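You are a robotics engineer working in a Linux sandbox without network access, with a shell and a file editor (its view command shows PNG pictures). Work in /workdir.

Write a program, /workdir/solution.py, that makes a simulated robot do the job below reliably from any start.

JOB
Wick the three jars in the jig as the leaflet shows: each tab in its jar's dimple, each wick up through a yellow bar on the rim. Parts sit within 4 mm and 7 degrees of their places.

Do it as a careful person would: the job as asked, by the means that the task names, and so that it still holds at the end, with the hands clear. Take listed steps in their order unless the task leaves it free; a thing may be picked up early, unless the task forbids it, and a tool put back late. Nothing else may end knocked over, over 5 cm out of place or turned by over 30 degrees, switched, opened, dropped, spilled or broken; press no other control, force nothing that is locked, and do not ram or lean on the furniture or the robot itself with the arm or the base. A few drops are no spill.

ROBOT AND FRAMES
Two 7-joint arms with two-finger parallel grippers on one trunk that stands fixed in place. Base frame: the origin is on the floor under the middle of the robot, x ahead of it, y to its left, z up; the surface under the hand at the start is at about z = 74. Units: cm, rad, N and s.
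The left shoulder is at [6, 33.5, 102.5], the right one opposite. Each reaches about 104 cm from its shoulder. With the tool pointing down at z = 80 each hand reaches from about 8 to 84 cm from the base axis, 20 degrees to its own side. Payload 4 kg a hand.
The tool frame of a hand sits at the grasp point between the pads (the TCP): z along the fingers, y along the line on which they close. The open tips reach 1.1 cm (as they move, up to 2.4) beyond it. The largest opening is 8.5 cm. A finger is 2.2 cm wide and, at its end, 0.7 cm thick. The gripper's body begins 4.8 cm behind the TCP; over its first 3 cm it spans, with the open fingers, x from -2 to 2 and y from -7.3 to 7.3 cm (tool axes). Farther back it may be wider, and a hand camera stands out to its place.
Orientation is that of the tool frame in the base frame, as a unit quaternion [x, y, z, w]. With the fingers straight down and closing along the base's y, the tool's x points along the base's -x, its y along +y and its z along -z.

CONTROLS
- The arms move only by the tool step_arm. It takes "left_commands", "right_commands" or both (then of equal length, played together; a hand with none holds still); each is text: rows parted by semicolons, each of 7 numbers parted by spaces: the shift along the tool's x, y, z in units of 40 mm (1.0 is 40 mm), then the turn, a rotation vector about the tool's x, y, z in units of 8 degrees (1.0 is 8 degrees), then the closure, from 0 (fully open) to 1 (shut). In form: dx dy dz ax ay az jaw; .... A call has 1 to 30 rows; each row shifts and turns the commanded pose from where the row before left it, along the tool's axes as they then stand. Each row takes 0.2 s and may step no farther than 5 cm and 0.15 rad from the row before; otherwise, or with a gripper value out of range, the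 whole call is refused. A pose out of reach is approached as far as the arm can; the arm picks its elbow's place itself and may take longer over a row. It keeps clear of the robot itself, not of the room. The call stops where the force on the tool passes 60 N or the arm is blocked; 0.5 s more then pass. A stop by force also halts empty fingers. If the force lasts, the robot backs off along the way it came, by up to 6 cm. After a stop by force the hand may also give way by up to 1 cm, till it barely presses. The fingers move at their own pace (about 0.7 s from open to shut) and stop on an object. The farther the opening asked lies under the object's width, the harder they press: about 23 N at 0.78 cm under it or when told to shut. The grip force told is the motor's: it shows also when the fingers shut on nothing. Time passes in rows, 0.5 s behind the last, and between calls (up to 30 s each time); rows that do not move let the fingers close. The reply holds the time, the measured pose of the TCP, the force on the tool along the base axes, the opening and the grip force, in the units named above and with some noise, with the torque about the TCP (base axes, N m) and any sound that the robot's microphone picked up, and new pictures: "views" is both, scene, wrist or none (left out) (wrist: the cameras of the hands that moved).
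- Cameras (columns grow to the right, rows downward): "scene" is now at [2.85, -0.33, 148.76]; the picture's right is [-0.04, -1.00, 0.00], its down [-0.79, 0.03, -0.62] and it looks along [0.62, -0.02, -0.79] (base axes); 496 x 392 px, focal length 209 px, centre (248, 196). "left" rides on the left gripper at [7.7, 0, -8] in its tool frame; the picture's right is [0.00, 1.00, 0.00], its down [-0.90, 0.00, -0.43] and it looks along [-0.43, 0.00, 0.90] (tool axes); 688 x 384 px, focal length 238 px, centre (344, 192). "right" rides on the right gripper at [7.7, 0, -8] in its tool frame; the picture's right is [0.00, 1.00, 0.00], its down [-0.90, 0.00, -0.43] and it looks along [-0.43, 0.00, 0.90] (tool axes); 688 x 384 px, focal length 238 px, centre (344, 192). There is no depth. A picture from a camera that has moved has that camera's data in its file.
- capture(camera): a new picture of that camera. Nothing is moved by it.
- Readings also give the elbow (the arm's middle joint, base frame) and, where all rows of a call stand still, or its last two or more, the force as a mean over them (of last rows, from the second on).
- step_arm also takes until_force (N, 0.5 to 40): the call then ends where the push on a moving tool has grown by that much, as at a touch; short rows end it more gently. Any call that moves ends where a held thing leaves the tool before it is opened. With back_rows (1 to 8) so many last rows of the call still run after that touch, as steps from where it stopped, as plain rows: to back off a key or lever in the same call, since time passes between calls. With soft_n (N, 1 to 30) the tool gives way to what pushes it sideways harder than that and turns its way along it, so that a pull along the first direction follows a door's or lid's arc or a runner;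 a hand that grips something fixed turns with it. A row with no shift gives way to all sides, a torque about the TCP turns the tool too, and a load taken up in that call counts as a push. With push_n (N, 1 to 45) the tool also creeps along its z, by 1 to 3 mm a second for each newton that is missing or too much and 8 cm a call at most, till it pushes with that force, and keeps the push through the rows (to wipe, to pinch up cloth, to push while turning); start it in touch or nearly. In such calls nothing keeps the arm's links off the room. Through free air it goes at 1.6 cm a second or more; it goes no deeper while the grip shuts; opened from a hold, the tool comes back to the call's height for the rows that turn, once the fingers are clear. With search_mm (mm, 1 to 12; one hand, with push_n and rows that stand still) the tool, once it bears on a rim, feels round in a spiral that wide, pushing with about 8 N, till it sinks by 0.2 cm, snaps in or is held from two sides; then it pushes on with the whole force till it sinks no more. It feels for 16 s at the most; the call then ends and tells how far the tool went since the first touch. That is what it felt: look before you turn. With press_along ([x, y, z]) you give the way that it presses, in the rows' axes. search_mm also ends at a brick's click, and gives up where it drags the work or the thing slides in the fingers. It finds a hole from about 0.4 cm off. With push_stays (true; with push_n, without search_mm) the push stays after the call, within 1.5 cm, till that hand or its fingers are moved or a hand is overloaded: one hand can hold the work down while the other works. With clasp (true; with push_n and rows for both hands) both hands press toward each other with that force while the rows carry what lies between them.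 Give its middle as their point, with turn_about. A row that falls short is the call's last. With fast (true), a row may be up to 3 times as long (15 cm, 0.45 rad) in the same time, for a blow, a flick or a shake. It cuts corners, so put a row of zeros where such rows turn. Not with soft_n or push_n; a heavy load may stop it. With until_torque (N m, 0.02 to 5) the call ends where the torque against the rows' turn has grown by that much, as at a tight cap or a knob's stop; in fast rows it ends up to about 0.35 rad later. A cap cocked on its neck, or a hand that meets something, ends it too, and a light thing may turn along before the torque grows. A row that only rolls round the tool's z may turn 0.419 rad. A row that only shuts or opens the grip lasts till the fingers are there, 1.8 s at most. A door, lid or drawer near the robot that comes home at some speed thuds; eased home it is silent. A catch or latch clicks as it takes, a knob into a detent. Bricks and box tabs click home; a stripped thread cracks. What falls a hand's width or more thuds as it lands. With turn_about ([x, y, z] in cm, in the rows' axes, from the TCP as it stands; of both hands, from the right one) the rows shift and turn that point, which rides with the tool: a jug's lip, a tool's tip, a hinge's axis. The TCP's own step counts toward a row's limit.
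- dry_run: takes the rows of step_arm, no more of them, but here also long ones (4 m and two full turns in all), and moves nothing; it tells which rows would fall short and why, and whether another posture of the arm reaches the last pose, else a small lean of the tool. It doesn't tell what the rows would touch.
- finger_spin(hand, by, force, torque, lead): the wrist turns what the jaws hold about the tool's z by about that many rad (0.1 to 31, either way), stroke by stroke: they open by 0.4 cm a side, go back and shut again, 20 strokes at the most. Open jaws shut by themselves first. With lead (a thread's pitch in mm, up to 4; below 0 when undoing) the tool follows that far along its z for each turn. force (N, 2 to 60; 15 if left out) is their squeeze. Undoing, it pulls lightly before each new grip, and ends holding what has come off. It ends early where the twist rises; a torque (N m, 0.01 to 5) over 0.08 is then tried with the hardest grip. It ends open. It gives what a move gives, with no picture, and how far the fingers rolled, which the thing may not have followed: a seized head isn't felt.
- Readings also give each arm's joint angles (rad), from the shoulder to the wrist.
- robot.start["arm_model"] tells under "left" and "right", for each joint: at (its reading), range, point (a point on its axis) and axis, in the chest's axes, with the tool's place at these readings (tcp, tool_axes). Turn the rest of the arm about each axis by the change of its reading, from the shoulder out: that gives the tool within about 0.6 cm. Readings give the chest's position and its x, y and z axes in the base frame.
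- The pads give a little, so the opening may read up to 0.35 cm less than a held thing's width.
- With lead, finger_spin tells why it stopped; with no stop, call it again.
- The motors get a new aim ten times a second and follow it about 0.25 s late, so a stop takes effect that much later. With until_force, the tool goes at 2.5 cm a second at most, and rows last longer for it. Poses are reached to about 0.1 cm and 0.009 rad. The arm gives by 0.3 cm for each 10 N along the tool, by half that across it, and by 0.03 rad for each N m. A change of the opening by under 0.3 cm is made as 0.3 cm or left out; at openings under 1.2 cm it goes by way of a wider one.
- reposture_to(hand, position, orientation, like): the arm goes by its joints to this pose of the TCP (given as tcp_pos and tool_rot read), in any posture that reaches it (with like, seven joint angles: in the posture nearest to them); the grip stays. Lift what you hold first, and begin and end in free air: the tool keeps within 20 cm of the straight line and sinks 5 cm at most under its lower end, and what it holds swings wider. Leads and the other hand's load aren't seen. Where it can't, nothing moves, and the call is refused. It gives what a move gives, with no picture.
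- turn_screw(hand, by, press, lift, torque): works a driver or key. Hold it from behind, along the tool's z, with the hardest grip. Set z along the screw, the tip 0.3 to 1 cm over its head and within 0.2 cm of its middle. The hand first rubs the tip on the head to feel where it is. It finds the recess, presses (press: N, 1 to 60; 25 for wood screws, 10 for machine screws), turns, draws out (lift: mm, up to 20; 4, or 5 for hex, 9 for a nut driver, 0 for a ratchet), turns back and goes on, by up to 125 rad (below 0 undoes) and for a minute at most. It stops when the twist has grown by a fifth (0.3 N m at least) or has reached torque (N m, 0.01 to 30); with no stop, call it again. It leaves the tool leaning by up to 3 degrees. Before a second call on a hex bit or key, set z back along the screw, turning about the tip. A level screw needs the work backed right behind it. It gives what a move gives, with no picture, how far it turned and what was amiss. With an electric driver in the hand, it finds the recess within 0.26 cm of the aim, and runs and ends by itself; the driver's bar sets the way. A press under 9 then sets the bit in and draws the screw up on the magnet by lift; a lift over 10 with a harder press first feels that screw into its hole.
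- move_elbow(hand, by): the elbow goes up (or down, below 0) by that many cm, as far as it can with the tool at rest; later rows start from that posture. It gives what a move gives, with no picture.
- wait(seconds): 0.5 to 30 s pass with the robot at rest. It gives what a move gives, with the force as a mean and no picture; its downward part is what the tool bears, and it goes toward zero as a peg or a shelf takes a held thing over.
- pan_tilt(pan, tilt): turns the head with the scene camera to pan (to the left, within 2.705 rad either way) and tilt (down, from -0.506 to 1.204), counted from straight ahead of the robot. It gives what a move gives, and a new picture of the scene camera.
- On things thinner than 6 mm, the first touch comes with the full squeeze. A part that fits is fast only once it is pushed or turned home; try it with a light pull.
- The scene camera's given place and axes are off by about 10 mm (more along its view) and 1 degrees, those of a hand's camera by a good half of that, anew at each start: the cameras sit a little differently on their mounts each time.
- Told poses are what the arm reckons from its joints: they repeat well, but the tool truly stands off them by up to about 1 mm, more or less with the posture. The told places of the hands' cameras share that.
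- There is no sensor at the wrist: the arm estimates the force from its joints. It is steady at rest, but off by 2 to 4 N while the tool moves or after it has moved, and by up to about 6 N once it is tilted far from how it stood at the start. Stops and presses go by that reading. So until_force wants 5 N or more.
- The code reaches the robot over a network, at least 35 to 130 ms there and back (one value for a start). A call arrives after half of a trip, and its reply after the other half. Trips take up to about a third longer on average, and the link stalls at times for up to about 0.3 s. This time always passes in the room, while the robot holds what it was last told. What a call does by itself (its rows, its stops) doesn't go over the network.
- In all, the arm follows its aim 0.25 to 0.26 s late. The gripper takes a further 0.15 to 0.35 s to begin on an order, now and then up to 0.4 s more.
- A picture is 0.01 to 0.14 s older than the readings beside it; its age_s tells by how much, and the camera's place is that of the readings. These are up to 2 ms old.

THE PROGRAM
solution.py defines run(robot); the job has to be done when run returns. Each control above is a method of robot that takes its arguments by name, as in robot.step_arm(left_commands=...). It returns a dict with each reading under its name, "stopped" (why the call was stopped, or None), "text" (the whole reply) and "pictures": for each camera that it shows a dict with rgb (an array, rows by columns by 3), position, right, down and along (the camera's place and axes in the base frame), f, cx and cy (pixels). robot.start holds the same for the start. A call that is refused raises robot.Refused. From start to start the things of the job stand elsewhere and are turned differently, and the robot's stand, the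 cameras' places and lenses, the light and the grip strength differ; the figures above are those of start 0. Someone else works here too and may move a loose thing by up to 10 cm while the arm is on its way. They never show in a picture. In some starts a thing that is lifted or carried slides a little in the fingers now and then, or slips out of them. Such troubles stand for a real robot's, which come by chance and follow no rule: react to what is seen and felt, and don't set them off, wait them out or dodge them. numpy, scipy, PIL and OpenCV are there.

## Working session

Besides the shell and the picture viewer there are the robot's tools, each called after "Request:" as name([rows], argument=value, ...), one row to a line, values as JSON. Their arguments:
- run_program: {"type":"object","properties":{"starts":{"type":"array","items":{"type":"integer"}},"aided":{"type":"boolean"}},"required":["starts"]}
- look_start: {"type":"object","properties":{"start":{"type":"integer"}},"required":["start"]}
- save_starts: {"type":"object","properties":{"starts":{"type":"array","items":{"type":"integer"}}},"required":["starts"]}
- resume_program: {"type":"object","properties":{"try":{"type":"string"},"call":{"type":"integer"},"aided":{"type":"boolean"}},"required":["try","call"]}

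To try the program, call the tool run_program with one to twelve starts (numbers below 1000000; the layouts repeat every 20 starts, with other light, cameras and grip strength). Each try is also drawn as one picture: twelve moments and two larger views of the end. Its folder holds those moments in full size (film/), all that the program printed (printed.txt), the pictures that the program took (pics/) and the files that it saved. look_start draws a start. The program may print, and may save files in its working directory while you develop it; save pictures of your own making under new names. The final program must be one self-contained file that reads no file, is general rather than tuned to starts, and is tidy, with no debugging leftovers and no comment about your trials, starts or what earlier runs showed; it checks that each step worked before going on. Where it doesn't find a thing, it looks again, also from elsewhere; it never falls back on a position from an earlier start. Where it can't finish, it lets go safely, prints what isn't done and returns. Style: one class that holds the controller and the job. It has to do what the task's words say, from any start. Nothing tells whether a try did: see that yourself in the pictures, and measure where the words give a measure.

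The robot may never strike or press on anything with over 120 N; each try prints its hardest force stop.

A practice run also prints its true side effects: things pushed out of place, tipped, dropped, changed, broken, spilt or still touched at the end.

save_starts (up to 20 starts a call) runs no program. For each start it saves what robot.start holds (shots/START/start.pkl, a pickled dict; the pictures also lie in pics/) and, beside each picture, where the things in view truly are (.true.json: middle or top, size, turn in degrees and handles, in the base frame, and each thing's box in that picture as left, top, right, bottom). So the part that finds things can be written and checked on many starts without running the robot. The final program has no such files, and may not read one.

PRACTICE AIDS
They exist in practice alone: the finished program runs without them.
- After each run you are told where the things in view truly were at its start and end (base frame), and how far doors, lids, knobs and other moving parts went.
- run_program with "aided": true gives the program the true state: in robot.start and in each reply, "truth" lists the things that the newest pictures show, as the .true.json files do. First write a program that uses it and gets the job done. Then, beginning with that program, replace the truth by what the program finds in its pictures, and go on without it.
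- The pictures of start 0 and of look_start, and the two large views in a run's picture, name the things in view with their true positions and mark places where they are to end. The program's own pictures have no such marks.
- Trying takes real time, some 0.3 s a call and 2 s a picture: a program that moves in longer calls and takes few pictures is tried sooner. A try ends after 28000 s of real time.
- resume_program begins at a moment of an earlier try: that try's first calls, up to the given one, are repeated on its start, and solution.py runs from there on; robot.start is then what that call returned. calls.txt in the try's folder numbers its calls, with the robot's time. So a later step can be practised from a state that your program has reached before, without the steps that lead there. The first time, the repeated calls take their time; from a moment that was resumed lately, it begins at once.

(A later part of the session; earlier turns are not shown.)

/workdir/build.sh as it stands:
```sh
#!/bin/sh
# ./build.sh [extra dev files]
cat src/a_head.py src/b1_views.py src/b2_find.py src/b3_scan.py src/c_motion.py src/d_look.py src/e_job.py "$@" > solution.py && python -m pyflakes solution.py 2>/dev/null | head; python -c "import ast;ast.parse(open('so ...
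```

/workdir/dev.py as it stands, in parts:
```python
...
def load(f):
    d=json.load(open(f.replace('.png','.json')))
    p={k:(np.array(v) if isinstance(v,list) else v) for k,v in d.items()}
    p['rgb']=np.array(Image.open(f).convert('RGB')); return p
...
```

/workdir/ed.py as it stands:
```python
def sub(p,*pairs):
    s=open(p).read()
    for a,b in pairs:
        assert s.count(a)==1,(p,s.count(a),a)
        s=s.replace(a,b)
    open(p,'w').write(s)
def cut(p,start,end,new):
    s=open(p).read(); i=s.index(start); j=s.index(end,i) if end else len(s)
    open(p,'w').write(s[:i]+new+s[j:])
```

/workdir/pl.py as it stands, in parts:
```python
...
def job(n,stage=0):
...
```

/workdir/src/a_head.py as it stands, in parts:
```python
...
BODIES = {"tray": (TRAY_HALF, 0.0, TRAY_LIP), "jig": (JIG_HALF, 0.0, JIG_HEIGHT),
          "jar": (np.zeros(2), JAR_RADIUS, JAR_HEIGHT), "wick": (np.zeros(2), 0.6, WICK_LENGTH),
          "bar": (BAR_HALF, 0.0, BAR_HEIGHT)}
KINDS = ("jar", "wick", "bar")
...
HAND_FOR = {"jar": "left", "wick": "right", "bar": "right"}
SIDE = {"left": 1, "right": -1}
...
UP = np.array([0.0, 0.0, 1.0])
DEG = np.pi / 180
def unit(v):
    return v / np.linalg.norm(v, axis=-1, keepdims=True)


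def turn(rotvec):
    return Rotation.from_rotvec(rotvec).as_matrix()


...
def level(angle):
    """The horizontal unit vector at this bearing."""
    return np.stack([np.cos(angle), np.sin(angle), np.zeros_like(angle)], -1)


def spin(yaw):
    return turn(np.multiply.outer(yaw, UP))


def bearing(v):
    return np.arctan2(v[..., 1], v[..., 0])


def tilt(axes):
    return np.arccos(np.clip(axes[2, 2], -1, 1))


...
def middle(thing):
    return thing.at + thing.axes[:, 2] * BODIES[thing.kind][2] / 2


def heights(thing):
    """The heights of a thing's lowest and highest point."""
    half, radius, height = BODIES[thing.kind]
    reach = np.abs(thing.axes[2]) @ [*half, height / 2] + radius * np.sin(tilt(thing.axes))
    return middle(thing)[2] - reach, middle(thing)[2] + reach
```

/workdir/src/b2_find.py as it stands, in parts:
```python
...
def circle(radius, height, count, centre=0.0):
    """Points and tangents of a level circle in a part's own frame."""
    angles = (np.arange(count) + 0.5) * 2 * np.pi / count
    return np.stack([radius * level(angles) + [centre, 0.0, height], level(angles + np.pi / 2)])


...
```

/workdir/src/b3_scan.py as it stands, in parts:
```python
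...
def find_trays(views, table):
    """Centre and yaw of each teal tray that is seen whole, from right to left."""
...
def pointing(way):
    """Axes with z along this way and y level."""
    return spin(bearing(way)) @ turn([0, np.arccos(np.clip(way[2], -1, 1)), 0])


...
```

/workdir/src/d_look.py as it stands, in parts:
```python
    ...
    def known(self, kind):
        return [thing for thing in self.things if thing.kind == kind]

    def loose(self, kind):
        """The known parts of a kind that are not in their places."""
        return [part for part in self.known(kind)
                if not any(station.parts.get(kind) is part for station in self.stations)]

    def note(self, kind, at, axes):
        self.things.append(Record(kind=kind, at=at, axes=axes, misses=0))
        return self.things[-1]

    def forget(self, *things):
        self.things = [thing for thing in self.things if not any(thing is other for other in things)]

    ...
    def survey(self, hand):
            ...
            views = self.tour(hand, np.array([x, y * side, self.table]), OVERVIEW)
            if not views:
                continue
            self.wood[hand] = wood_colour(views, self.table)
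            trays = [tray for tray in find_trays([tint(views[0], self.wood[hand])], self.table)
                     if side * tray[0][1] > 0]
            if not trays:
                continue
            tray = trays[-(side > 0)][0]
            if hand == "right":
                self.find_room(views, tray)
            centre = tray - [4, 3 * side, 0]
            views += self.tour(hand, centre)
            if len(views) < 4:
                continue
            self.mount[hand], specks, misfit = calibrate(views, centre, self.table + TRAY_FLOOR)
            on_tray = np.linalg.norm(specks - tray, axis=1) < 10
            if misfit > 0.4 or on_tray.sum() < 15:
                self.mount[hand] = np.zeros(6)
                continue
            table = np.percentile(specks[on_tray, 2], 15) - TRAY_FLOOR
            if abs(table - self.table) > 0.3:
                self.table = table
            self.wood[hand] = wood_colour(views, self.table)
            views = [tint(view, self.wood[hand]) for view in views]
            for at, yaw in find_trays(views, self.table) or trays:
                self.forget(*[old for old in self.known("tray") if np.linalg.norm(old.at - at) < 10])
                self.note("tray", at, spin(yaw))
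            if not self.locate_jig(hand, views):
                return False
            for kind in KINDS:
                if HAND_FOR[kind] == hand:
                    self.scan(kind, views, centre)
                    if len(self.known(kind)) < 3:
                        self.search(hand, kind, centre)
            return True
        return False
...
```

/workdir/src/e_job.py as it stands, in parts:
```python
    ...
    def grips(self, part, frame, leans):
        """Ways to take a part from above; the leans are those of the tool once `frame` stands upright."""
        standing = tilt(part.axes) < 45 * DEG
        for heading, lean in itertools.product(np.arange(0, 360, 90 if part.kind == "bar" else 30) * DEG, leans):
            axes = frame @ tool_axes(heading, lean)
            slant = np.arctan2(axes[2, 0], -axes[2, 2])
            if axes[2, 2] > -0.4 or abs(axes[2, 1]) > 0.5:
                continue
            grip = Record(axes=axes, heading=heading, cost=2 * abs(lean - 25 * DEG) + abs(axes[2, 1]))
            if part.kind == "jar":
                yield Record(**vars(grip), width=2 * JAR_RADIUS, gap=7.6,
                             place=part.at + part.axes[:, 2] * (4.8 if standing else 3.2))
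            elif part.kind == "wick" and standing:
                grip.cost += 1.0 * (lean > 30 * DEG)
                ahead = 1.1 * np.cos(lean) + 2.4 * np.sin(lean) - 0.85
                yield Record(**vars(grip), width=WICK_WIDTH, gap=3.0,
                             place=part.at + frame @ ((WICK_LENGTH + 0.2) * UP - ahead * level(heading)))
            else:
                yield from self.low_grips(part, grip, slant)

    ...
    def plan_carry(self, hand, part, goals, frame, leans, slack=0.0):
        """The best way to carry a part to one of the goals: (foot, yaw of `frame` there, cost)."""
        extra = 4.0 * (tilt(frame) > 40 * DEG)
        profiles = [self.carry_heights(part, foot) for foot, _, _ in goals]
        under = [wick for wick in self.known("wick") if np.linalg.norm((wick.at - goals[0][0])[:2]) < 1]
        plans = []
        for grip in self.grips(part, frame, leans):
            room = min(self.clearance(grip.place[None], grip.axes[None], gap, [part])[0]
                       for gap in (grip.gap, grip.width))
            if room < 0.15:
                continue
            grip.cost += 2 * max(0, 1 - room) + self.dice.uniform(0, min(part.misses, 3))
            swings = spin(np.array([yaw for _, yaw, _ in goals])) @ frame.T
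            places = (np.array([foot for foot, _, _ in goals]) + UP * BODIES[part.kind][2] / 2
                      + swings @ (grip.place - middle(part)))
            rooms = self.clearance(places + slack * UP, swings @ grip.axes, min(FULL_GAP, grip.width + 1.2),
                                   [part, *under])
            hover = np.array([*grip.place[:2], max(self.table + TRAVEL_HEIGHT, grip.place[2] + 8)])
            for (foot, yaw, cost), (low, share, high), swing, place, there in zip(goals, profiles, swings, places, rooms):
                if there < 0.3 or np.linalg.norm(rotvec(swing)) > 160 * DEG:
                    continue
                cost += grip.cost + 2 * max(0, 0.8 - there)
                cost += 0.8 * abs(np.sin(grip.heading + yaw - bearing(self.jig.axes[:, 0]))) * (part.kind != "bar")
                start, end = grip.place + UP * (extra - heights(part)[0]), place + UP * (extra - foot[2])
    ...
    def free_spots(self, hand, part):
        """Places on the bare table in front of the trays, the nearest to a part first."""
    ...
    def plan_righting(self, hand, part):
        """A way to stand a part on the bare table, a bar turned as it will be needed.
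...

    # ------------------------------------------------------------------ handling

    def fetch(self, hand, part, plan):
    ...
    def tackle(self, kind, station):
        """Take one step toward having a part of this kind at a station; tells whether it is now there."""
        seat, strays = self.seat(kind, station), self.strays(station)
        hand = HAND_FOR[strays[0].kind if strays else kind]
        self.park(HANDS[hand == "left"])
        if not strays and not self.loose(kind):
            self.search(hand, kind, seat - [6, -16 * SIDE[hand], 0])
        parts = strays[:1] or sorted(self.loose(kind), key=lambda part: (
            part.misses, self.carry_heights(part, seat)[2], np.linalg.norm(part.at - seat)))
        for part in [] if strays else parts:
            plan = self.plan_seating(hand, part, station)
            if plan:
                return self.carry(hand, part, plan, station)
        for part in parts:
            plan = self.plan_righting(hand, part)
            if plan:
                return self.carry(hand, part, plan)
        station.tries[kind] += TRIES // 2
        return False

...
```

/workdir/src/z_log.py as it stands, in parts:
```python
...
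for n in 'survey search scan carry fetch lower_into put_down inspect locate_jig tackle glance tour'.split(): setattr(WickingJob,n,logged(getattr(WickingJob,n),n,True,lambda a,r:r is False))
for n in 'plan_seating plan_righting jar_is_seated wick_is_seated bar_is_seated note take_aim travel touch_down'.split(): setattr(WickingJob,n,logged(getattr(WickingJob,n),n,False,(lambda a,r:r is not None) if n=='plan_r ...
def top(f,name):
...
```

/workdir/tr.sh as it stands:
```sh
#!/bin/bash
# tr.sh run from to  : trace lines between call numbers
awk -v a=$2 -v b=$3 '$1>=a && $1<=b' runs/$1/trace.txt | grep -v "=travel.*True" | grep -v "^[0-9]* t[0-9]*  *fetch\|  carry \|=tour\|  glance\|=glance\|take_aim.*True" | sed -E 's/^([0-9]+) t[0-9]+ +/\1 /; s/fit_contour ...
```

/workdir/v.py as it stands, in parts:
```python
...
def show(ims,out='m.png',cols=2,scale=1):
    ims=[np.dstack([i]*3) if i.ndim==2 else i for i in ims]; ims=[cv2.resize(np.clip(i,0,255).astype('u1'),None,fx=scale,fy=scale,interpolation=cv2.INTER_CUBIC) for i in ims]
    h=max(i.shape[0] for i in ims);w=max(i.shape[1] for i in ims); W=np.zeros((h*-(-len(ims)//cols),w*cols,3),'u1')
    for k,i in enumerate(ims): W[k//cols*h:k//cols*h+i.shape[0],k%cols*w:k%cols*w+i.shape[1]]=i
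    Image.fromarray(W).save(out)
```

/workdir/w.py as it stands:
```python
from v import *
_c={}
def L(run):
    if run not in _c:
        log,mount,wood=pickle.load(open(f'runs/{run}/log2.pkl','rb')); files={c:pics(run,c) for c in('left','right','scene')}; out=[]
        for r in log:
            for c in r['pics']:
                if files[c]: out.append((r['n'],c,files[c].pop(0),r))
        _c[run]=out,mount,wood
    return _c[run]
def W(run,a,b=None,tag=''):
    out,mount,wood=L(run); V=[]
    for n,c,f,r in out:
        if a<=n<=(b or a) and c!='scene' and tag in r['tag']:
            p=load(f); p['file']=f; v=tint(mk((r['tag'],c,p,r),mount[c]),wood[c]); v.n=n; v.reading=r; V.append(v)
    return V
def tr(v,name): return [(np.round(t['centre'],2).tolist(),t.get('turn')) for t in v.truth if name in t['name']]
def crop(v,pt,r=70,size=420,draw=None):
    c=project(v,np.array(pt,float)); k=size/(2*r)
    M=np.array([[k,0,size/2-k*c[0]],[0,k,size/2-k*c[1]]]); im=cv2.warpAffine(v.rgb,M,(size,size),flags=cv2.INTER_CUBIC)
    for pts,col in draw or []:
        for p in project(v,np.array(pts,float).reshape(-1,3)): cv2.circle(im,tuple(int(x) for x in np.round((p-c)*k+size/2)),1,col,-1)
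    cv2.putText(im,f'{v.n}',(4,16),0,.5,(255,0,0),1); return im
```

```bash
cd /workdir && python - <<'E'
from ed import *
sub('src/a_head.py',('''def heights(thing):
    """The heights of a thing's lowest and highest point."""
    half, radius, height = BODIES[thing.kind]
    reach = np.abs(thing.axes[2]) @ [*half, height / 2] + radius * np.sin(tilt(thing.axes))
    return middle(thing)[2] - reach, middle(thing)[2] + reach''','''def half_height(kind, axes):
    half, radius, height = BODIES[kind]
    return np.abs(axes[2]) @ [*half, height / 2] + radius * np.sin(tilt(axes))


def heights(thing):
    """The heights of a thing's lowest and highest point."""
    return middle(thing)[2] + half_height(thing.kind, thing.axes) * np.array([-1, 1])'''))
sub('src/e_job.py',('''            if axes[2, 2] > -0.4 or abs(axes[2, 1]) > 0.5:
                continue
''','''            if axes[2, 2] > -0.4 or abs(axes[2, 1]) > 0.5:
                continue
            if part.kind != "bar" and abs(axes[:, 1] @ part.axes[:, 2]) > 0.1:
                continue
'''),
('''            places = (np.array([foot for foot, _, _ in goals]) + UP * BODIES[part.kind][2] / 2
                      + swings @ (grip.place - middle(part)))
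''','''            places = middles + swings @ (grip.place - middle(part))
'''),
('''        plans = []
        for grip in self.grips(part, frame, leans):
''','''        middles = np.array([foot for foot, _, _ in goals]) + UP * half_height(part.kind, frame.T @ part.axes)
        swings = spin(np.array([yaw for _, yaw, _ in goals])) @ frame.T
        plans = []
        for grip in self.grips(part, frame, leans):
'''),
('''            swings = spin(np.array([yaw for _, yaw, _ in goals])) @ frame.T
            places = middles''','''            places = middles'''),
('''    # ------------------------------------------------------------------ handling
''','''    def plan_shifting(self, hand, part):
        """A way to lay a fallen part on the bare table, its top toward the robot, ready for righting."""
        on_side = abs(part.axes[2, 2]) < 0.7
        frame = spin(bearing(part.axes[:, 2 if on_side else 1]))
        goals = [(spot, -SIDE[hand] * (135 + off) * DEG, 0.03 * np.linalg.norm(spot - part.at) + abs(off) / 20)
                 for spot in self.free_spots(hand, part) for off in (0, -22, 22, -45, 45, -90, 90)]
        if goals and tilt(part.axes) > 45 * DEG:
            return self.plan_carry(hand, part, goals, frame, np.arange(-25, 40, 10) * DEG, 0.6)

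    # ------------------------------------------------------------------ handling
'''),
('''            plan = self.plan_righting(hand, part)
''','''            plan = self.plan_righting(hand, part) or self.plan_shifting(hand, part)
'''))
sub('src/z_log.py',("'plan_seating plan_righting ","'plan_seating plan_righting plan_shifting "),("if n=='plan_righting' else","if n in('plan_righting','plan_shifting') else"))
E
cat > t20.py <<'E'
exec(open('pl.py').read())
import sys
kind=sys.argv[1]; n=int(sys.argv[2]); hand=HAND_FOR[kind]; flip=len(sys.argv)>3
j=job(n,KINDS.index(kind))
for k in KINDS:
    for p in j.loose(k):
        if p.at[0]<52: j.forget(p)
part=j.note(kind,np.zeros(3),np.eye(3))
def lay(kind,spot,yaw):
    if kind=='bar': A=spin(yaw-np.pi/2)@turn([-np.pi/2*(1+flip),0,0]); h=.8
    elif kind=='jar': A=pointing(level(yaw)); h=2.8
    else: A=pointing(unit(level(yaw)-UP*.1)); h=.6
    return np.array([*spot,74+h])-A[:,2]*BODIES[kind][2]/2,A
for spot in [(45,0),(45,12),(45,24),(38,4),(38,16),(62,12),(74,12),(52,10)]:
    spot=(spot[0],spot[1]*SIDE[hand]); out=[]; t=time.time()
    for yaw in range(0,360,45):
        part.at,part.axes=lay(kind,spot,yaw*DEG)
        p=j.plan_righting(hand,part); q=p or j.plan_shifting(hand,part); out.append(f'{yaw}:{p.total:.0f}' if p else f'{yaw}:s{q.total:.0f}' if q else f'{yaw}:--')
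    print(kind,spot,*out,f'{(time.time()-t)/8:.1f}s',flush=True)
E
( (timeout 280 python t20.py bar 0; timeout 280 python t20.py wick 0) > o1.txt 2>&1 &  (timeout 280 python t20.py jar 0;  timeout 280 python t20.py bar 0 f) > o2.txt 2>&1; wait); cat o1.txt o2.txt
```

```text
bar (45, 0) 0:s2 45:s2 90:s2 135:9 180:10 225:10 270:s2 315:s3 1.9s
bar (45, -12) 0:10 45:s1 90:s1 135:9 180:10 225:s2 270:9 315:s3 2.7s
bar (45, -24) 0:s2 45:s1 90:9 135:9 180:s1 225:s2 270:9 315:s3 3.0s
bar (38, -4) 0:s2 45:s2 90:9 135:9 180:10 225:s2 270:9 315:9 2.4s
bar (38, -16) 0:9 45:9 90:9 135:9 180:s1 225:s2 270:10 315:9 2.2s
bar (62, -12) 0:s2 45:s1 90:s1 135:s1 180:10 225:s2 270:11 315:s3 2.6s
bar (74, -12) 0:s4 45:s2 90:s2 135:s2 180:s4 225:s2 270:s3 315:s4 1.8s
bar (52, -10) 0:s2 45:s1 90:s1 135:9 180:10 225:9 270:s2 315:s3 2.7s
wick (45, 0) 0:s3 45:s3 90:5 135:5 180:6 225:6 270:5 315:5 0.6s
wick (45, -12) 0:6 45:9 90:8 135:5 180:8 225:10 270:5 315:5 0.6s
wick (45, -24) 0:6 45:5 90:5 135:6 180:s2 225:s3 270:5 315:6 0.7s
wick (38, -4) 0:8 45:10 90:5 135:5 180:6 225:s3 270:5 315:5 0.7s
wick (38, -16) 0:6 45:5 90:5 135:5 180:s2 225:s3 270:6 315:5 0.7s
wick (62, -12) 0:s3 45:s2 90:8 135:8 180:6 225:6 270:8 315:8 0.5s
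wick (74, -12) 0:s3 45:s3 90:s3 135:s3 180:6 225:7 270:8 315:s5 0.5s
wick (52, -10) 0:s3 45:s2 90:8 135:5 180:6 225:5 270:5 315:5 0.6s
jar (45, 0) 0:8 45:6 90:-- 135:7 180:6 225:5 270:s6 315:s3 0.6s
jar (45, 12) 0:7 45:6 90:6 135:8 180:7 225:5 270:6 315:7 0.7s
jar (45, 24) 0:7 45:6 90:5 135:9 180:s2 225:6 270:5 315:7 0.7s
jar (38, 4) 0:6 45:5 90:6 135:s3 180:6 225:5 270:6 315:7 0.8s
jar (38, 16) 0:6 45:6 90:6 135:s3 180:s2 225:5 270:5 315:6 0.8s
jar (62, 12) 0:-- 45:s5 90:6 135:s5 180:-- 225:7 270:7 315:s4 0.6s
jar (74, 12) 0:s3 45:-- 90:8 135:7 180:8 225:-- 270:s3 315:s2 0.5s
jar (52, 10) 0:-- 45:-- 90:s4 135:6 180:-- 225:-- 270:s4 315:s3 0.4s
bar (45, 0) 0:9 45:9 90:s2 135:9 180:9 225:9 270:s2 315:9 1.9s
bar (45, -12) 0:9 45:s2 90:9 135:9 180:9 225:s1 270:9 315:9 4.0s
bar (45, -24) 0:s1 45:s2 90:9 135:9 180:s2 225:s1 270:9 315:9 4.6s
bar (38, -4) 0:9 45:s2 90:8 135:9 180:9 225:s2 270:8 315:9 4.0s
bar (38, -16) 0:9 45:8 90:9 135:9 180:9 225:8 270:9 315:9 3.4s
bar (62, -12) 0:9 45:s2 90:11 135:s4 180:9 225:s1 270:11 315:s1 3.1s
bar (74, -12) 0:s4 45:s2 90:s3 135:s4 180:s4 225:s2 270:s2 315:s2 2.2s
bar (52, -10) 0:9 45:9 90:s2 135:9 180:9 225:9 270:s1 315:9 2.8s
```

```bash
cd /workdir && python - <<'E'
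from ed import *
sub('src/d_look.py',('''            for at, yaw in find_trays(views, self.table) or trays:
                self.forget(*[old for old in self.known("tray") if np.linalg.norm(old.at - at) < 10])
                self.note("tray", at, spin(yaw))
''','''            tray, yaw = next((new for new in find_trays(views, self.table) if np.linalg.norm(new[0] - tray) < 5),
                             (tray, yaw))
            self.note("tray", tray, spin(yaw))
'''),('''            tray = trays[-(side > 0)][0]
''','''            tray, yaw = trays[-(side > 0)]
'''))
E
./tr.sh 010_start8 62 71; cat v.py | head -30; python - <<'E'
from w import *
V=W('010_start8',66,70)
for v in V: print(v.n,v.tag,tr(v,'jar')[:4])
ims=[]
for v in V:
    c=np.array([69.89,38.18,74.4]); ims.append(crop(v,c+[0,0,5.7],r=110,draw=[(c+circle(2.8,5.8,30)[0],(255,0,0))]))
show(ims,'o.png')
E
```

```text
65 =fc ([53.90 9.49 74.00] <t0.0y23.4> 0.62)
65 =fc ([46.07 6.05 75.20] <t0.2y-36.7> 0.64)
65 =jar_is_seated slot-1 True
65 =carry True
65 =tackle True
65 tackle jar slot0
65 =plan_seating left jar[69.83 38.06 74.40]t0y0 slot0 plan(w5.6 A60 l25 B23 l25 to[53.90 9.49 75.20] c0.0/0.7)
67 =fc ([69.89 38.18 74.40] 0.76)
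70 =fc ([70.10 38.21 74.40] 0.35)
70 !=fetch False
71 !search left jar [69.89 38.18 77.30]
71 tour left [69.89 38.18 74.00]
import glob,pickle,os,time
from dev import *
exec(''.join(open(f).read() for f in ['src/a_head.py']+sorted(glob.glob('src/b*.py'))))
RUNS=['007_start%d'%s for s in (1,2,3,4,9,11)]
def tool(r,h): return np.array(r[h+'_tcp_pos']),Rotation.from_quat(r[h+'_tool_rot']).as_matrix()
def mk(e,mount):
    t,h,p,r=e; v=make_view(p,mount,*( (tool(r,h),r[h+'_finger_gap']) if h!='scene' else ())); v.tag=t; v.hand=h; v.truth=r.get('truth'); v.file=p['file']; return v
def views(run,*tags):
    M=pickle.load(open('mounts.pkl','rb'))
    V=[mk(e,M.get((run,e[1]),np.zeros(6))) for e in dataset(run) if not tags or e[0] in ('start','survey') or any(t in e[0] for t in tags)]
    W={h:wood_colour([v for v in V if v.hand==h and v.tag==('start' if h=='scene' else 'survey')],74.) for h in (*HANDS,'scene')}
    return [tint(v,W[v.hand]) for v in V]
def T(V,name,upto=None):
    "truth of a named kind, gathered over views"
    out=[]
    for v in V:
        for t in v.truth:
            if t['name']==name and all(np.linalg.norm(np.subtract(t['centre'],u['centre']))>.5 for u in out): out.append(t)
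    return out
def show(ims,out='m.png',cols=2,scale=1):
    ims=[np.dstack([i]*3) if i.ndim==2 else i for i in ims]; ims=[cv2.resize(np.clip(i,0,255).astype('u1'),None,fx=scale,fy=scale,interpolation=cv2.INTER_CUBIC) for i in ims]
    h=max(i.shape[0] for i in ims);w=max(i.shape[1] for i in ims); W=np.zeros((h*-(-len(ims)//cols),w*cols,3),'u1')
    for k,i in enumerate(ims): W[k//cols*h:k//cols*h+i.shape[0],k%cols*w:k%cols*w+i.shape[1]]=i
    Image.fromarray(W).save(out)
67 carry/fetch [([53.9, 9.5, 75.3], None), ([46.1, 6.1, 78.1], None), ([59.3, 44.2, 77.3], None), ([69.9, 38.1, 77.3], None)]
70 carry/fetch [([53.9, 9.5, 75.3], None), ([46.1, 6.1, 78.1], None), ([59.3, 44.2, 77.3], None), ([67.3, 46.8, 77.3], None)]
```

```bash
cd /workdir && ./build.sh src/z_log.py
```

```text
1615 solution.py
```

Request:
run_program(starts=[5,6,8,10,12,14,15,16,18,19], aided=true)

```text
start 5: the program ran to its end; ended at 589 s after 358 calls; force stops 0; side effects: none; picture: runs/011_start5/film.png
truly, at the start (base frame, cm): jar jig middle [59.0, 4.3, 75.3], turned -177.0 degrees; candle jar middle [52.0, 31.8, 76.9], turned 149.0 degrees; tabbed wick middle [73.3, -20.0, 78.7], turned -90.0 degrees; centring bar middle [62.1, -17.5, 75.1], turned 153.0 degrees; candle jar middle [64.8, 29.8, 77.3], turned 77.0 degrees; tabbed wick middle [73.3, -27.0, 78.7], turned -90.0 degrees; centring bar middle [63.8, -27.0, 75.1], turned 3.0 degrees; candle jar middle [74.1, 30.1, 77.3], turned -89.0 degrees; tabbed wick middle [73.3, -34.0, 78.7], turned -90.0 degrees; centring bar middle [53.9, -27.3, 74.7], turned -132.0 degrees; wick tray middle [67.8, -27.0, 74.6], turned -90.0 degrees
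truly, at the end (base frame, cm): jar jig middle [58.6, 0.0, 75.3], turned 163.0 degrees; candle jar middle [50.5, 2.6, 78.1], turned 72.0 degrees; tabbed wick middle [50.5, 2.6, 80.1], turned -98.0 degrees; centring bar middle [50.5, 2.7, 81.3], turned -107.0 degrees; candle jar middle [66.8, -2.5, 78.1], turned 14.0 degrees; tabbed wick middle [58.6, 0.1, 80.1], turned -78.0 degrees; centring bar middle [58.5, 0.2, 81.3], turned 73.0 degrees; candle jar middle [58.6, 0.1, 78.1], turned -136.0 degrees; tabbed wick middle [66.8, -2.4, 80.1], turned -47.0 degrees; centring bar middle [66.7, -2.4, 81.3], turned -105.0 degrees; wick tray middle [67.8, -27.0, 74.6], turned -90.0 degrees; jar tray middle [68.8, 24.2, 74.6], turned -87.0 degrees
70 t140   !=fetch False
71 t141   !search left jar [64.91 29.84 77.30]
83 t168  !=carry False
83 t168 !=tackle False
131 t236    !=take_aim slot1 False
131 t236   !=lower_into False
131 t236   !put_down
137 t248   !search left jar [48.84 16.02 78.99]
149 t276  !=carry False
149 t276 !=tackle False

start 6: the program ran to its end; ended at 532 s after 324 calls; force stops 0; side effects: none; picture: runs/011_start6/film.png
truly, at the start (base frame, cm): jar jig middle [57.8, 3.6, 75.3], turned 38.0 degrees; candle jar middle [53.6, 27.0, 77.3], turned -90.0 degrees; tabbed wick middle [63.3, -20.0, 78.7], turned -90.0 degrees; centring bar middle [54.6, -19.1, 75.1], turned 5.0 degrees; candle jar middle [50.7, 36.4, 77.3], turned -109.0 degrees; tabbed wick middle [63.3, -27.0, 78.7], turned -90.0 degrees; centring bar middle [53.8, -27.0, 75.1], turned 3.0 degrees; candle jar middle [62.8, 32.5, 77.3], turned -90.0 degrees; tabbed wick middle [63.3, -34.0, 78.7], turned -90.0 degrees; centring bar middle [53.8, -33.5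, 75.1], turned 7.0 degrees; wick tray middle [57.8, -27.0, 74.6], turned -90.0 degrees; jar tray middle [57.8, 33.0, 74.6], turned -90.0 degrees; wicking leaflet middle [85.1, 1.6, 87.3], turned -95.0 degrees
truly, at the end (base frame, cm): jar jig middle [57.8, 3.6, 75.3], turned 38.0 degrees; candle jar middle [51.2, -1.7, 78.1], turned -142.0 degrees; centring bar middle [64.6, 8.8, 81.3], turned -51.0 degrees; candle jar middle [64.6, 8.9, 78.1], turned -161.0 degrees; tabbed wick middle [57.9, 3.5, 80.1], turned -32.0 degrees; centring bar middle [57.9, 3.5, 81.3], turned -52.0 degrees; candle jar middle [57.9, 3.6, 78.1], turned -142.0 degrees; tabbed wick middle [51.3, -1.7, 80.1], turned -52.0 degrees; centring bar middle [51.3, -1.7, 81.3], turned -51.0 degrees; wick tray middle [57.8, -27.0, 74.6], turned -90.0 degrees; jar tray middle [57.8, 33.0, 74.6], turned -90.0 degrees
187 t310   !STOP step_arm stopped in row 1 (right hand): the held thing left the tool; the commanded pose 
190 t315   !search right wick [62.70 -32.10 81.28]
202 t347  !=carry False
202 t347 !=tackle False

start 8: the program ran to its end; ended at 635 s after 359 calls; force stops 0; side effects: none; picture: runs/011_start8/film.png
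truly, at the start (base frame, cm): jar jig middle [53.9, 9.5, 75.3], turned -156.0 degrees; candle jar middle [57.3, 32.9, 77.3], turned -65.0 degrees; tabbed wick middle [68.3, -15.0, 78.7], turned -90.0 degrees; centring bar middle [59.0, -18.6, 75.1], turned 43.0 degrees; candle jar middle [59.3, 44.2, 77.3], turned -18.0 degrees; tabbed wick middle [68.3, -22.0, 78.7], turned -90.0 degrees; centring bar middle [49.1, -24.9, 74.8], turned -91.0 degrees; candle jar middle [69.9, 38.1, 77.3], turned -93.0 degrees; tabbed wick middle [68.3, -29.0, 78.7], turned -90.0 degrees; centring bar middle [58.8, -28.5, 75.1], turned 7.0 degrees; jar tray middle [64.9, 38.9, 74.6], turned -93.0 degrees; wick tray middle [62.8, -22.0, 74.6], turned -90.0 degrees
truly, at the end (base frame, cm): jar jig middle [53.9, 9.5, 75.3], turned -156.0 degrees; candle jar middle [46.2, 6.1, 78.1], turned -102.0 degrees; tabbed wick middle [61.6, 12.9, 80.1], turned -67.0 degrees; centring bar middle [61.6, 12.8, 81.3], turned 114.0 degrees; candle jar middle [61.7, 12.9, 78.1], turned -55.0 degrees; tabbed wick middle [53.9, 9.4, 80.1], turned -66.0 degrees; centring bar middle [46.2, 6.2, 81.3], turned -67.0 degrees; candle jar middle [54.0, 9.5, 78.1], turned -129.0 degrees; tabbed wick middle [46.2, 6.1, 80.1], turned -37.0 degrees; centring bar middle [54.0, 9.4, 81.3], turned 113.0 degrees; wick tray middle [62.8, -22.0, 74.6], turned -90.0 degrees; jar tray middle [64.9, 38.9, 74.6], turned -93.0 degrees
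257 t411  !=plan_shifting right bar[49.70 -25.00 74.80]t90y89 plan(w7.4 A-1 l15 B-45 l15 to[45.00 -24.00 74.00] c0.5/1.4)
271 t434   !search right bar [45.05 -24.02 74.84]
283 t468  !=carry False
283 t468 !=tackle False
290 t483  !=plan_righting right bar[45.64 -24.66 74.80]t90y-135 plan(w7.4 A135 l-45 B-157 l45 to[45.00 -24.00 74.00] c3.9/10.4)
304 t511   !search right bar [45.02 -24.01 75.65]
316 t551  !=carry False
316 t551 !=tackle False

start 10: the program ran to its end; ended at 439 s after 292 calls; force stops 0; side effects: none; picture: runs/011_start10/film.png
truly, at the start (base frame, cm): jar jig middle [67.1, 6.8, 75.3], turned -19.0 degrees; candle jar middle [65.0, 32.9, 77.3], turned 27.0 degrees; tabbed wick middle [73.3, -20.0, 78.7], turned -90.0 degrees; centring bar middle [51.7, -18.2, 74.7], turned 99.0 degrees; candle jar middle [61.9, 41.9, 77.3], turned -10.0 degrees; tabbed wick middle [73.3, -27.0, 78.7], turned -90.0 degrees; centring bar middle [63.8, -27.0, 75.1], turned 3.0 degrees; candle jar middle [73.4, 34.2, 77.3], turned -93.0 degrees; tabbed wick middle [73.3, -34.0, 78.7], turned -90.0 degrees; centring bar middle [63.8, -33.5, 75.1], turned 7.0 degrees; jar tray middle [68.4, 34.9, 74.6], turned -93.0 degrees; wick tray middle [67.8, -27.0, 74.6], turned -90.0 degrees
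truly, at the end (base frame, cm): jar jig middle [67.1, 6.8, 75.3], turned -19.0 degrees; candle jar middle [67.2, 6.8, 78.1], turned -26.0 degrees; centring bar middle [59.3, 9.6, 81.3], turned 72.0 degrees; candle jar middle [59.1, 9.6, 78.1], turned -58.0 degrees; centring bar middle [67.2, 6.7, 81.3], turned 71.0 degrees; candle jar middle [75.2, 4.2, 78.1], turned -142.0 degrees; centring bar middle [75.3, 4.1, 81.3], turned 71.0 degrees; wick tray middle [67.8, -27.0, 74.6], turned -90.0 degrees; jar tray middle [68.4, 34.9, 74.6], turned -93.0 degrees

start 12: the program ran to its end; ended at 524 s after 331 calls; force stops 0; side effects: none; picture: runs/011_start12/film.png
truly, at the start (base frame, cm): jar jig middle [56.7, -6.0, 75.3], turned -32.0 degrees; candle jar middle [55.8, 28.0, 77.3], turned 149.0 degrees; tabbed wick middle [68.3, -25.0, 78.7], turned -90.0 degrees; centring bar middle [58.8, -25.5, 75.1], turned -5.0 degrees; candle jar middle [60.3, 36.2, 77.3], turned -96.0 degrees; tabbed wick middle [68.3, -32.0, 78.7], turned -90.0 degrees; centring bar middle [48.7, -31.5, 74.7], turned 65.0 degrees; candle jar middle [68.2, 29.3, 77.3], turned -96.0 degrees; tabbed wick middle [68.3, -39.0, 78.7], turned -90.0 degrees; centring bar middle [55.9, -33.0, 75.1], turned 93.0 degrees; wick tray middle [62.8, -32.0, 74.6], turned -90.0 degrees; jar tray middle [63.2, 30.3, 74.6], turned -96.0 degrees; wicking leaflet middle [89.9, 1.5, 87.3], turned -97.0 degrees
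truly, at the end (base frame, cm): jar jig middle [54.9, -9.8, 75.3], turned -12.0 degrees; candle jar middle [63.2, -11.6, 78.1], turned 110.0 degrees; tabbed wick middle [46.7, -8.1, 80.1], turned -72.0 degrees; centring bar middle [46.8, -8.1, 81.3], turned 78.0 degrees; candle jar middle [46.6, -8.1, 78.1], turned 161.0 degrees; tabbed wick middle [55.0, -9.8, 80.1], turned -72.0 degrees; centring bar middle [54.9, -9.8, 81.3], turned 78.0 degrees; candle jar middle [54.9, -9.8, 78.1], turned -109.0 degrees; centring bar middle [63.1, -11.5, 81.3], turned 78.0 degrees; wick tray middle [62.8, -32.0, 74.6], turned -90.0 degrees; jar tray middle [58.8, 17.2, 74.6], turned -96.0 degrees
105 t196    !=take_aim slot-1 False
105 t196   !=lower_into False
105 t196   !put_down
111 t206   !search left jar [37.04 0.05 79.32]
123 t234  !=carry False
123 t234 !=tackle False

start 14: the program ran to its end; ended at 623 s after 362 calls; force stops 0; side effects: none; picture: runs/011_start14/film.png
truly, at the start (base frame, cm): jar jig middle [54.0, -1.1, 75.3], turned 25.0 degrees; candle jar middle [57.3, 26.6, 77.3], turned -175.0 degrees; tabbed wick middle [68.3, -25.0, 78.7], turned -90.0 degrees; centring bar middle [59.8, -27.5, 75.1], turned -161.0 degrees; candle jar middle [60.2, 35.9, 77.3], turned -81.0 degrees; tabbed wick middle [68.3, -32.0, 78.7], turned -90.0 degrees; centring bar middle [45.8, -29.9, 74.7], turned 73.0 degrees; candle jar middle [70.3, 29.3, 77.3], turned -95.0 degrees; tabbed wick middle [68.3, -39.0, 78.7], turned -90.0 degrees; centring bar middle [58.8, -38.5, 75.1], turned 7.0 degrees; wick tray middle [62.8, -32.0, 74.6], turned -90.0 degrees; jar tray middle [65.4, 30.3, 74.6], turned -95.0 degrees; wicking leaflet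 middle [90.0, -7.4, 87.3], turned -98.0 degrees
truly, at the end (base frame, cm): jar jig middle [54.0, -1.1, 75.3], turned 25.0 degrees; candle jar middle [46.4, -4.6, 78.1], turned 149.0 degrees; tabbed wick middle [61.7, 2.4, 80.1], turned -65.0 degrees; centring bar middle [61.7, 2.4, 81.3], turned -65.0 degrees; candle jar middle [61.8, 2.4, 78.1], turned -116.0 degrees; tabbed wick middle [54.1, -1.0, 80.1], turned -65.0 degrees; centring bar middle [54.2, -1.0, 81.3], turned 115.0 degrees; candle jar middle [54.1, -1.0, 78.1], turned -131.0 degrees; tabbed wick middle [46.4, -4.6, 80.1], turned -35.0 degrees; centring bar middle [46.5, -4.7, 81.3], turned 115.0 degrees; wick tray middle [62.8, -32.0, 74.6], turned -90.0 degrees; jar tray middle [65.4, 30.3, 74.6], turned -95.0 degrees
189 t326   !search right wick [68.32 -38.95 81.20]
201 t353  !=carry False
201 t353 !=tackle False
221 t387   !search right wick [68.32 -38.98 81.20]
233 t414  !=carry False
233 t414 !=tackle False
354 t604  !=bar_is_seated slot-1 False

start 15: the program ran to its end; ended at 570 s after 353 calls; force stops 0; side effects: none; picture: runs/011_start15/film.png
truly, at the start (base frame, cm): jar jig middle [56.5, -4.3, 75.3], turned -13.0 degrees; candle jar middle [44.6, 27.8, 76.9], turned 104.0 degrees; tabbed wick middle [63.2, -20.6, 78.7], turned -92.0 degrees; centring bar middle [53.7, -17.9, 75.1], turned -163.0 degrees; candle jar middle [54.6, 36.9, 77.3], turned -169.0 degrees; tabbed wick middle [62.9, -27.6, 78.7], turned -92.0 degrees; centring bar middle [50.2, -24.9, 75.1], turned -38.0 degrees; candle jar middle [63.5, 29.3, 77.3], turned -87.0 degrees; tabbed wick middle [62.7, -34.5, 78.7], turned -92.0 degrees; centring bar middle [53.3, -33.8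, 75.1], turned 5.0 degrees; wick tray middle [57.4, -27.4, 74.6], turned -92.0 degrees; jar tray middle [58.5, 29.6, 74.6], turned -87.0 degrees
truly, at the end (base frame, cm): jar jig middle [56.0, -8.5, 75.3], turned 7.0 degrees; candle jar middle [47.5, -9.4, 78.1], turned -12.0 degrees; tabbed wick middle [64.6, -7.4, 80.1], turned -86.0 degrees; centring bar middle [47.6, -9.5, 81.3], turned -83.0 degrees; candle jar middle [56.0, -8.6, 78.1], turned 108.0 degrees; tabbed wick middle [47.5, -9.5, 80.1], turned -56.0 degrees; centring bar middle [64.6, -7.5, 81.3], turned -83.0 degrees; candle jar middle [64.5, -7.4, 78.1], turned -111.0 degrees; tabbed wick middle [56.2, -8.6, 80.2], turned -67.0 degrees; centring bar middle [56.3, -8.6, 81.3], turned 94.0 degrees; wick tray middle [57.4, -27.4, 74.6], turned -92.0 degrees; jar tray middle [58.5, 29.6, 74.6], turned -87.0 degrees
81 t159    !=take_aim slot-1 False
81 t159   !=lower_into False
81 t159   !put_down
87 t167   !search left jar [53.07 8.00 79.07]
99 t195  !=carry False
99 t195 !=tackle False
345 t552  !=bar_is_seated slot-1 False

start 16: the program ran to its end; ended at 483 s after 303 calls; force stops 0; side effects: none; picture: runs/011_start16/film.png
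truly, at the start (base frame, cm): jar jig middle [57.0, 2.5, 75.3], turned -63.0 degrees; candle jar middle [41.5, 29.6, 76.9], turned 159.0 degrees; tabbed wick middle [63.3, -20.0, 78.7], turned -90.0 degrees; centring bar middle [54.0, -17.1, 75.1], turned 15.0 degrees; candle jar middle [53.2, 38.0, 77.3], turned 94.0 degrees; tabbed wick middle [63.3, -27.0, 78.7], turned -90.0 degrees; centring bar middle [53.8, -27.0, 75.1], turned 3.0 degrees; candle jar middle [64.3, 32.1, 77.3], turned -87.0 degrees; tabbed wick middle [63.3, -34.0, 78.7], turned -90.0 degrees; centring bar middle [53.8, -33.5, 75.1], turned 7.0 degrees; wick tray middle [57.8, -27.0, 74.6], turned -90.0 degrees; jar tray middle [59.3, 32.4, 74.6], turned -87.0 degrees
truly, at the end (base frame, cm): jar jig middle [57.0, 2.5, 75.3], turned -63.0 degrees; candle jar middle [57.0, 2.6, 78.1], turned -174.0 degrees; centring bar middle [53.2, 10.1, 81.3], turned 27.0 degrees; candle jar middle [53.2, 10.1, 78.1], turned 61.0 degrees; tabbed wick middle [57.0, 2.6, 80.1], turned -63.0 degrees; centring bar middle [56.9, 2.6, 81.3], turned 27.0 degrees; candle jar middle [60.9, -5.0, 78.1], turned -150.0 degrees; centring bar middle [60.9, -5.0, 81.3], turned 27.0 degrees; wick tray middle [57.8, -27.0, 74.6], turned -90.0 degrees; jar tray middle [59.3, 32.4, 74.6], turned -87.0 degrees

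start 18: the program ran to its end; ended at 438 s after 292 calls; force stops 0; side effects: none; picture: runs/011_start18/film.png
truly, at the start (base frame, cm): jar jig middle [61.9, 2.4, 75.3], turned 167.0 degrees; candle jar middle [61.4, 26.6, 77.3], turned -27.0 degrees; tabbed wick middle [73.3, -20.0, 78.7], turned -90.0 degrees; centring bar middle [63.8, -20.5, 75.1], turned -5.0 degrees; candle jar middle [67.1, 37.6, 77.3], turned -5.0 degrees; tabbed wick middle [73.3, -27.0, 78.7], turned -90.0 degrees; centring bar middle [63.8, -27.0, 75.1], turned 3.0 degrees; candle jar middle [73.4, 30.2, 77.3], turned -89.0 degrees; tabbed wick middle [73.3, -34.0, 78.7], turned -90.0 degrees; centring bar middle [62.0, -34.4, 75.1], turned 40.0 degrees; wick tray middle [67.8, -27.0, 74.6], turned -90.0 degrees
truly, at the end (base frame, cm): jar jig middle [61.9, 2.4, 75.3], turned 167.0 degrees; candle jar middle [70.2, 0.5, 78.1], turned -70.0 degrees; centring bar middle [53.6, 4.4, 81.3], turned 77.0 degrees; candle jar middle [53.6, 4.4, 78.1], turned -48.0 degrees; centring bar middle [62.2, 2.5, 81.3], turned 77.0 degrees; candle jar middle [61.9, 2.5, 78.1], turned -133.0 degrees; centring bar middle [70.3, 0.5, 81.3], turned 77.0 degrees; wick tray middle [67.8, -27.0, 74.6], turned -90.0 degrees; jar tray middle [68.4, 30.6, 74.6], turned -89.0 degrees

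start 19: the program ran to its end; ended at 733 s after 419 calls; force stops 0; side effects: none; picture: runs/011_start19/film.png
truly, at the start (base frame, cm): jar jig middle [55.6, -9.4, 75.3], turned 0.0 degrees; candle jar middle [58.6, 23.1, 77.3], turned 34.0 degrees; tabbed wick middle [68.3, -25.0, 78.7], turned -90.0 degrees; centring bar middle [59.0, -21.4, 75.1], turned -1.0 degrees; candle jar middle [56.1, 35.9, 77.3], turned 94.0 degrees; tabbed wick middle [68.3, -32.0, 78.7], turned -90.0 degrees; centring bar middle [56.6, -31.6, 75.1], turned -84.0 degrees; candle jar middle [69.5, 31.0, 77.3], turned -79.0 degrees; tabbed wick middle [68.3, -39.0, 78.7], turned -90.0 degrees; centring bar middle [56.3, -39.4, 75.1], turned 15.0 degrees; wick tray middle [62.8, -32.0, 74.6], turned -90.0 degrees
truly, at the end (base frame, cm): jar jig middle [55.6, -9.4, 75.3], turned 0.0 degrees; candle jar middle [47.2, -9.5, 78.1], turned -30.0 degrees; tabbed wick middle [55.7, -9.5, 80.1], turned -45.0 degrees; centring bar middle [64.3, -9.2, 81.3], turned -90.0 degrees; candle jar middle [64.2, -9.3, 78.1], turned 34.0 degrees; tabbed wick middle [47.3, -9.5, 80.1], turned -56.0 degrees; centring bar middle [47.4, -9.5, 81.3], turned -90.0 degrees; candle jar middle [55.7, -9.4, 78.1], turned -140.0 degrees; tabbed wick middle [64.2, -9.3, 80.1], turned -60.0 degrees; centring bar middle [55.8, -9.4, 81.3], turned 90.0 degrees; wick tray middle [62.8, -32.0, 74.6], turned -90.0 degrees; jar tray middle [64.5, 30.5, 74.6], turned -79.0 degrees
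258 t419  !=plan_righting right bar[59.03 -21.74 75.14]t28y-1 plan(w7.4 A-91 l33 B-180 l5 to[45.00 -24.00 74.00] c2.1/3.3)
273 t451   !search right bar [45.05 -24.02 75.48]
285 t486  !=carry False
285 t486 !=tackle False
325 t544   !put_down
332 t558   !search right bar [53.09 4.05 74.76]
344 t584  !=carry False
344 t584 !=tackle False
351 t598  !=plan_righting right bar[54.00 4.03 74.80]t90y91 plan(w7.4 A-179 l-45 B-180 l45 to[41.00 4.00 74.00] c4.4/10.7)
365 t633   !search right bar [41.00 4.02 75.68]
377 t668  !=carry False
377 t668 !=tackle False
```

```bash
cd /workdir
cat > ok.py <<'E'
# verdict + history of moves of jig/trays from the logged truth
import sys,pickle,glob,numpy as np
for run in sorted(sum((glob.glob(f'runs/{a}') for a in sys.argv[1:]),[])):
    log=pickle.load(open(f'{run}/log2.pkl','rb'))[0]; last={}; ev=[]
    for r in log:
        for t in r.get('truth') or []:
            if t['name'] in('jar jig','jar tray','wick tray'):
                c=np.array([*t['centre'][:2],t['yaw']])
                if t['name'] in last and np.abs(c-last[t['name']][1]).max()>1.01: ev.append(f"{t['name']} {last[t['name']][0]}..{r['n']} by {np.round(c-last[t['name']][1],1)}")
                last[t['name']]=r['n'],c
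    x,y,a=last['jar jig'][1]; a=np.radians(a); worst={}
    for s in(-1,0,1):
        p=np.array([x,y])+8.5*s*np.array([np.cos(a),np.sin(a)])
        for name,z in(('candle jar',78.1),('tabbed wick',80.1),('centring bar',81.3)):
            t=next((t for r in log[::-1] for t in r.get('truth') or [] if t['name']==name and np.linalg.norm(t['centre'][:2]-p)<2),None)
            e=(9,9,99,99) if t is None else (np.linalg.norm(t['centre'][:2]-p),abs(t['centre'][2]-z),t['tilt'],abs((t['yaw']-np.degrees(a))%180-90)*('bar' in name))
            worst[name]=np.maximum(worst.get(name,0),e)
    print(run[5:],*(f"{k.split()[1]} xy{v[0]:.2f} z{v[1]:.1f} t{v[2]:.0f}"+(f" y{v[3]:.0f}" if 'bar' in k else '')+' |' for k,v in worst.items()),'; '.join(ev))
E
python ok.py '011_*'; ./tr.sh 011_start14 176 222 | grep -v "tour\|scan\|note\|find_"
```

```text
011_start10 jar xy0.18 z0.0 t0 | wick xy0.18 z0.1 t2 | bar xy0.24 z0.0 t0 y1 | 
011_start12 jar xy0.07 z0.0 t0 | wick xy0.13 z0.0 t1 | bar xy0.22 z0.0 t0 y0 | jar tray 97..103 by [ -4.4 -13.1   0. ]; jar jig 103..105 by [-1.8 -3.8 20. ]
011_start14 jar xy0.14 z0.0 t0 | wick xy0.14 z0.0 t1 | bar xy0.22 z0.0 t0 y0 | 
011_start15 jar xy0.15 z0.0 t0 | wick xy0.22 z0.1 t2 | bar xy0.32 z0.0 t0 y3 | jar jig 79..81 by [-0.5 -4.2 20. ]
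011_start16 jar xy0.10 z0.0 t0 | wick xy0.10 z0.0 t0 | bar xy0.14 z0.0 t0 y0 | 
011_start18 jar xy0.10 z0.0 t0 | wick xy0.22 z0.0 t1 | bar xy0.32 z0.0 t0 y0 | 
011_start19 jar xy0.14 z0.0 t0 | wick xy0.22 z0.0 t1 | bar xy0.32 z0.0 t0 y0 | 
011_start5 jar xy0.12 z0.0 t0 | wick xy0.12 z0.0 t1 | bar xy0.22 z0.0 t0 y2 | jar tray 123..129 by [-0.3 -6.3  2. ]; jar jig 129..131 by [ -0.4  -4.3 340. ]
011_start6 jar xy0.12 z0.0 t0 | wick xy0.21 z0.0 t0 | bar xy0.21 z0.0 t0 y1 | 
011_start8 jar xy0.10 z0.0 t0 | wick xy0.10 z0.0 t0 | bar xy0.17 z0.0 t0 y1 | 
176 =fc ([53.99 -1.10 74.00] <t0.0y24.6> 0.62)
176 =fc ([54.06 -1.14 75.20] <t0.1y-35.3> 0.55)
176 =fc ([54.05 -1.03 75.80] <t0.5y0.0> 0.62)
176 =wick_is_seated slot0 True
176 =carry True
176 =tackle True
176 tackle wick slot-1
176 =plan_seating right wick[68.32 -38.95 74.40]t0y0 slot-1 plan(w0.3 A-30 l25 B25 l25 to[46.39 -4.61 75.80] c0.0/0.8)
178 =fc ([68.30 -38.95 74.40] 0.75)
181 =fc ([68.33 -38.92 74.40] 0.75)
183 =fc ([68.35 -38.94 74.40] 0.78)
185 =fetch True
189 !search right wick [68.32 -38.95 81.20]
201 !=carry False
201 !=tackle False
201 inspect right
208 =fc ([53.96 -1.07 74.00] <t0.0y24.6> 0.62)
208 =fc ([61.63 2.32 75.20] <t0.1y-35.6> 0.58)
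208 =fc ([61.68 2.32 75.80] <t0.5y-0.0> 0.58)
208 =wick_is_seated slot1 True
208 =fc ([54.02 -1.04 75.20] <t0.1y-35.3> 0.55)
208 =fc ([54.04 -1.11 75.80] <t0.7y0.0> 0.66)
208 =wick_is_seated slot0 True
208 =fc ([46.36 -4.54 75.20] <t0.2y-35.9> 0.61)
208 =jar_is_seated slot-1 True
208 =inspect True
208 tackle wick slot-1
208 =plan_seating right wick[68.32 -38.98 74.40]t0y0 slot-1 plan(w0.3 A-30 l25 B25 l25 to[46.36 -4.54 75.80] c0.0/0.9)
210 =fc ([68.30 -38.94 74.40] 0.74)
213 =fc ([68.35 -38.98 74.40] 0.75)
215 =fc ([68.36 -38.98 74.40] 0.76)
217 =fetch True
221 !search right wick [68.32 -38.98 81.20]
```

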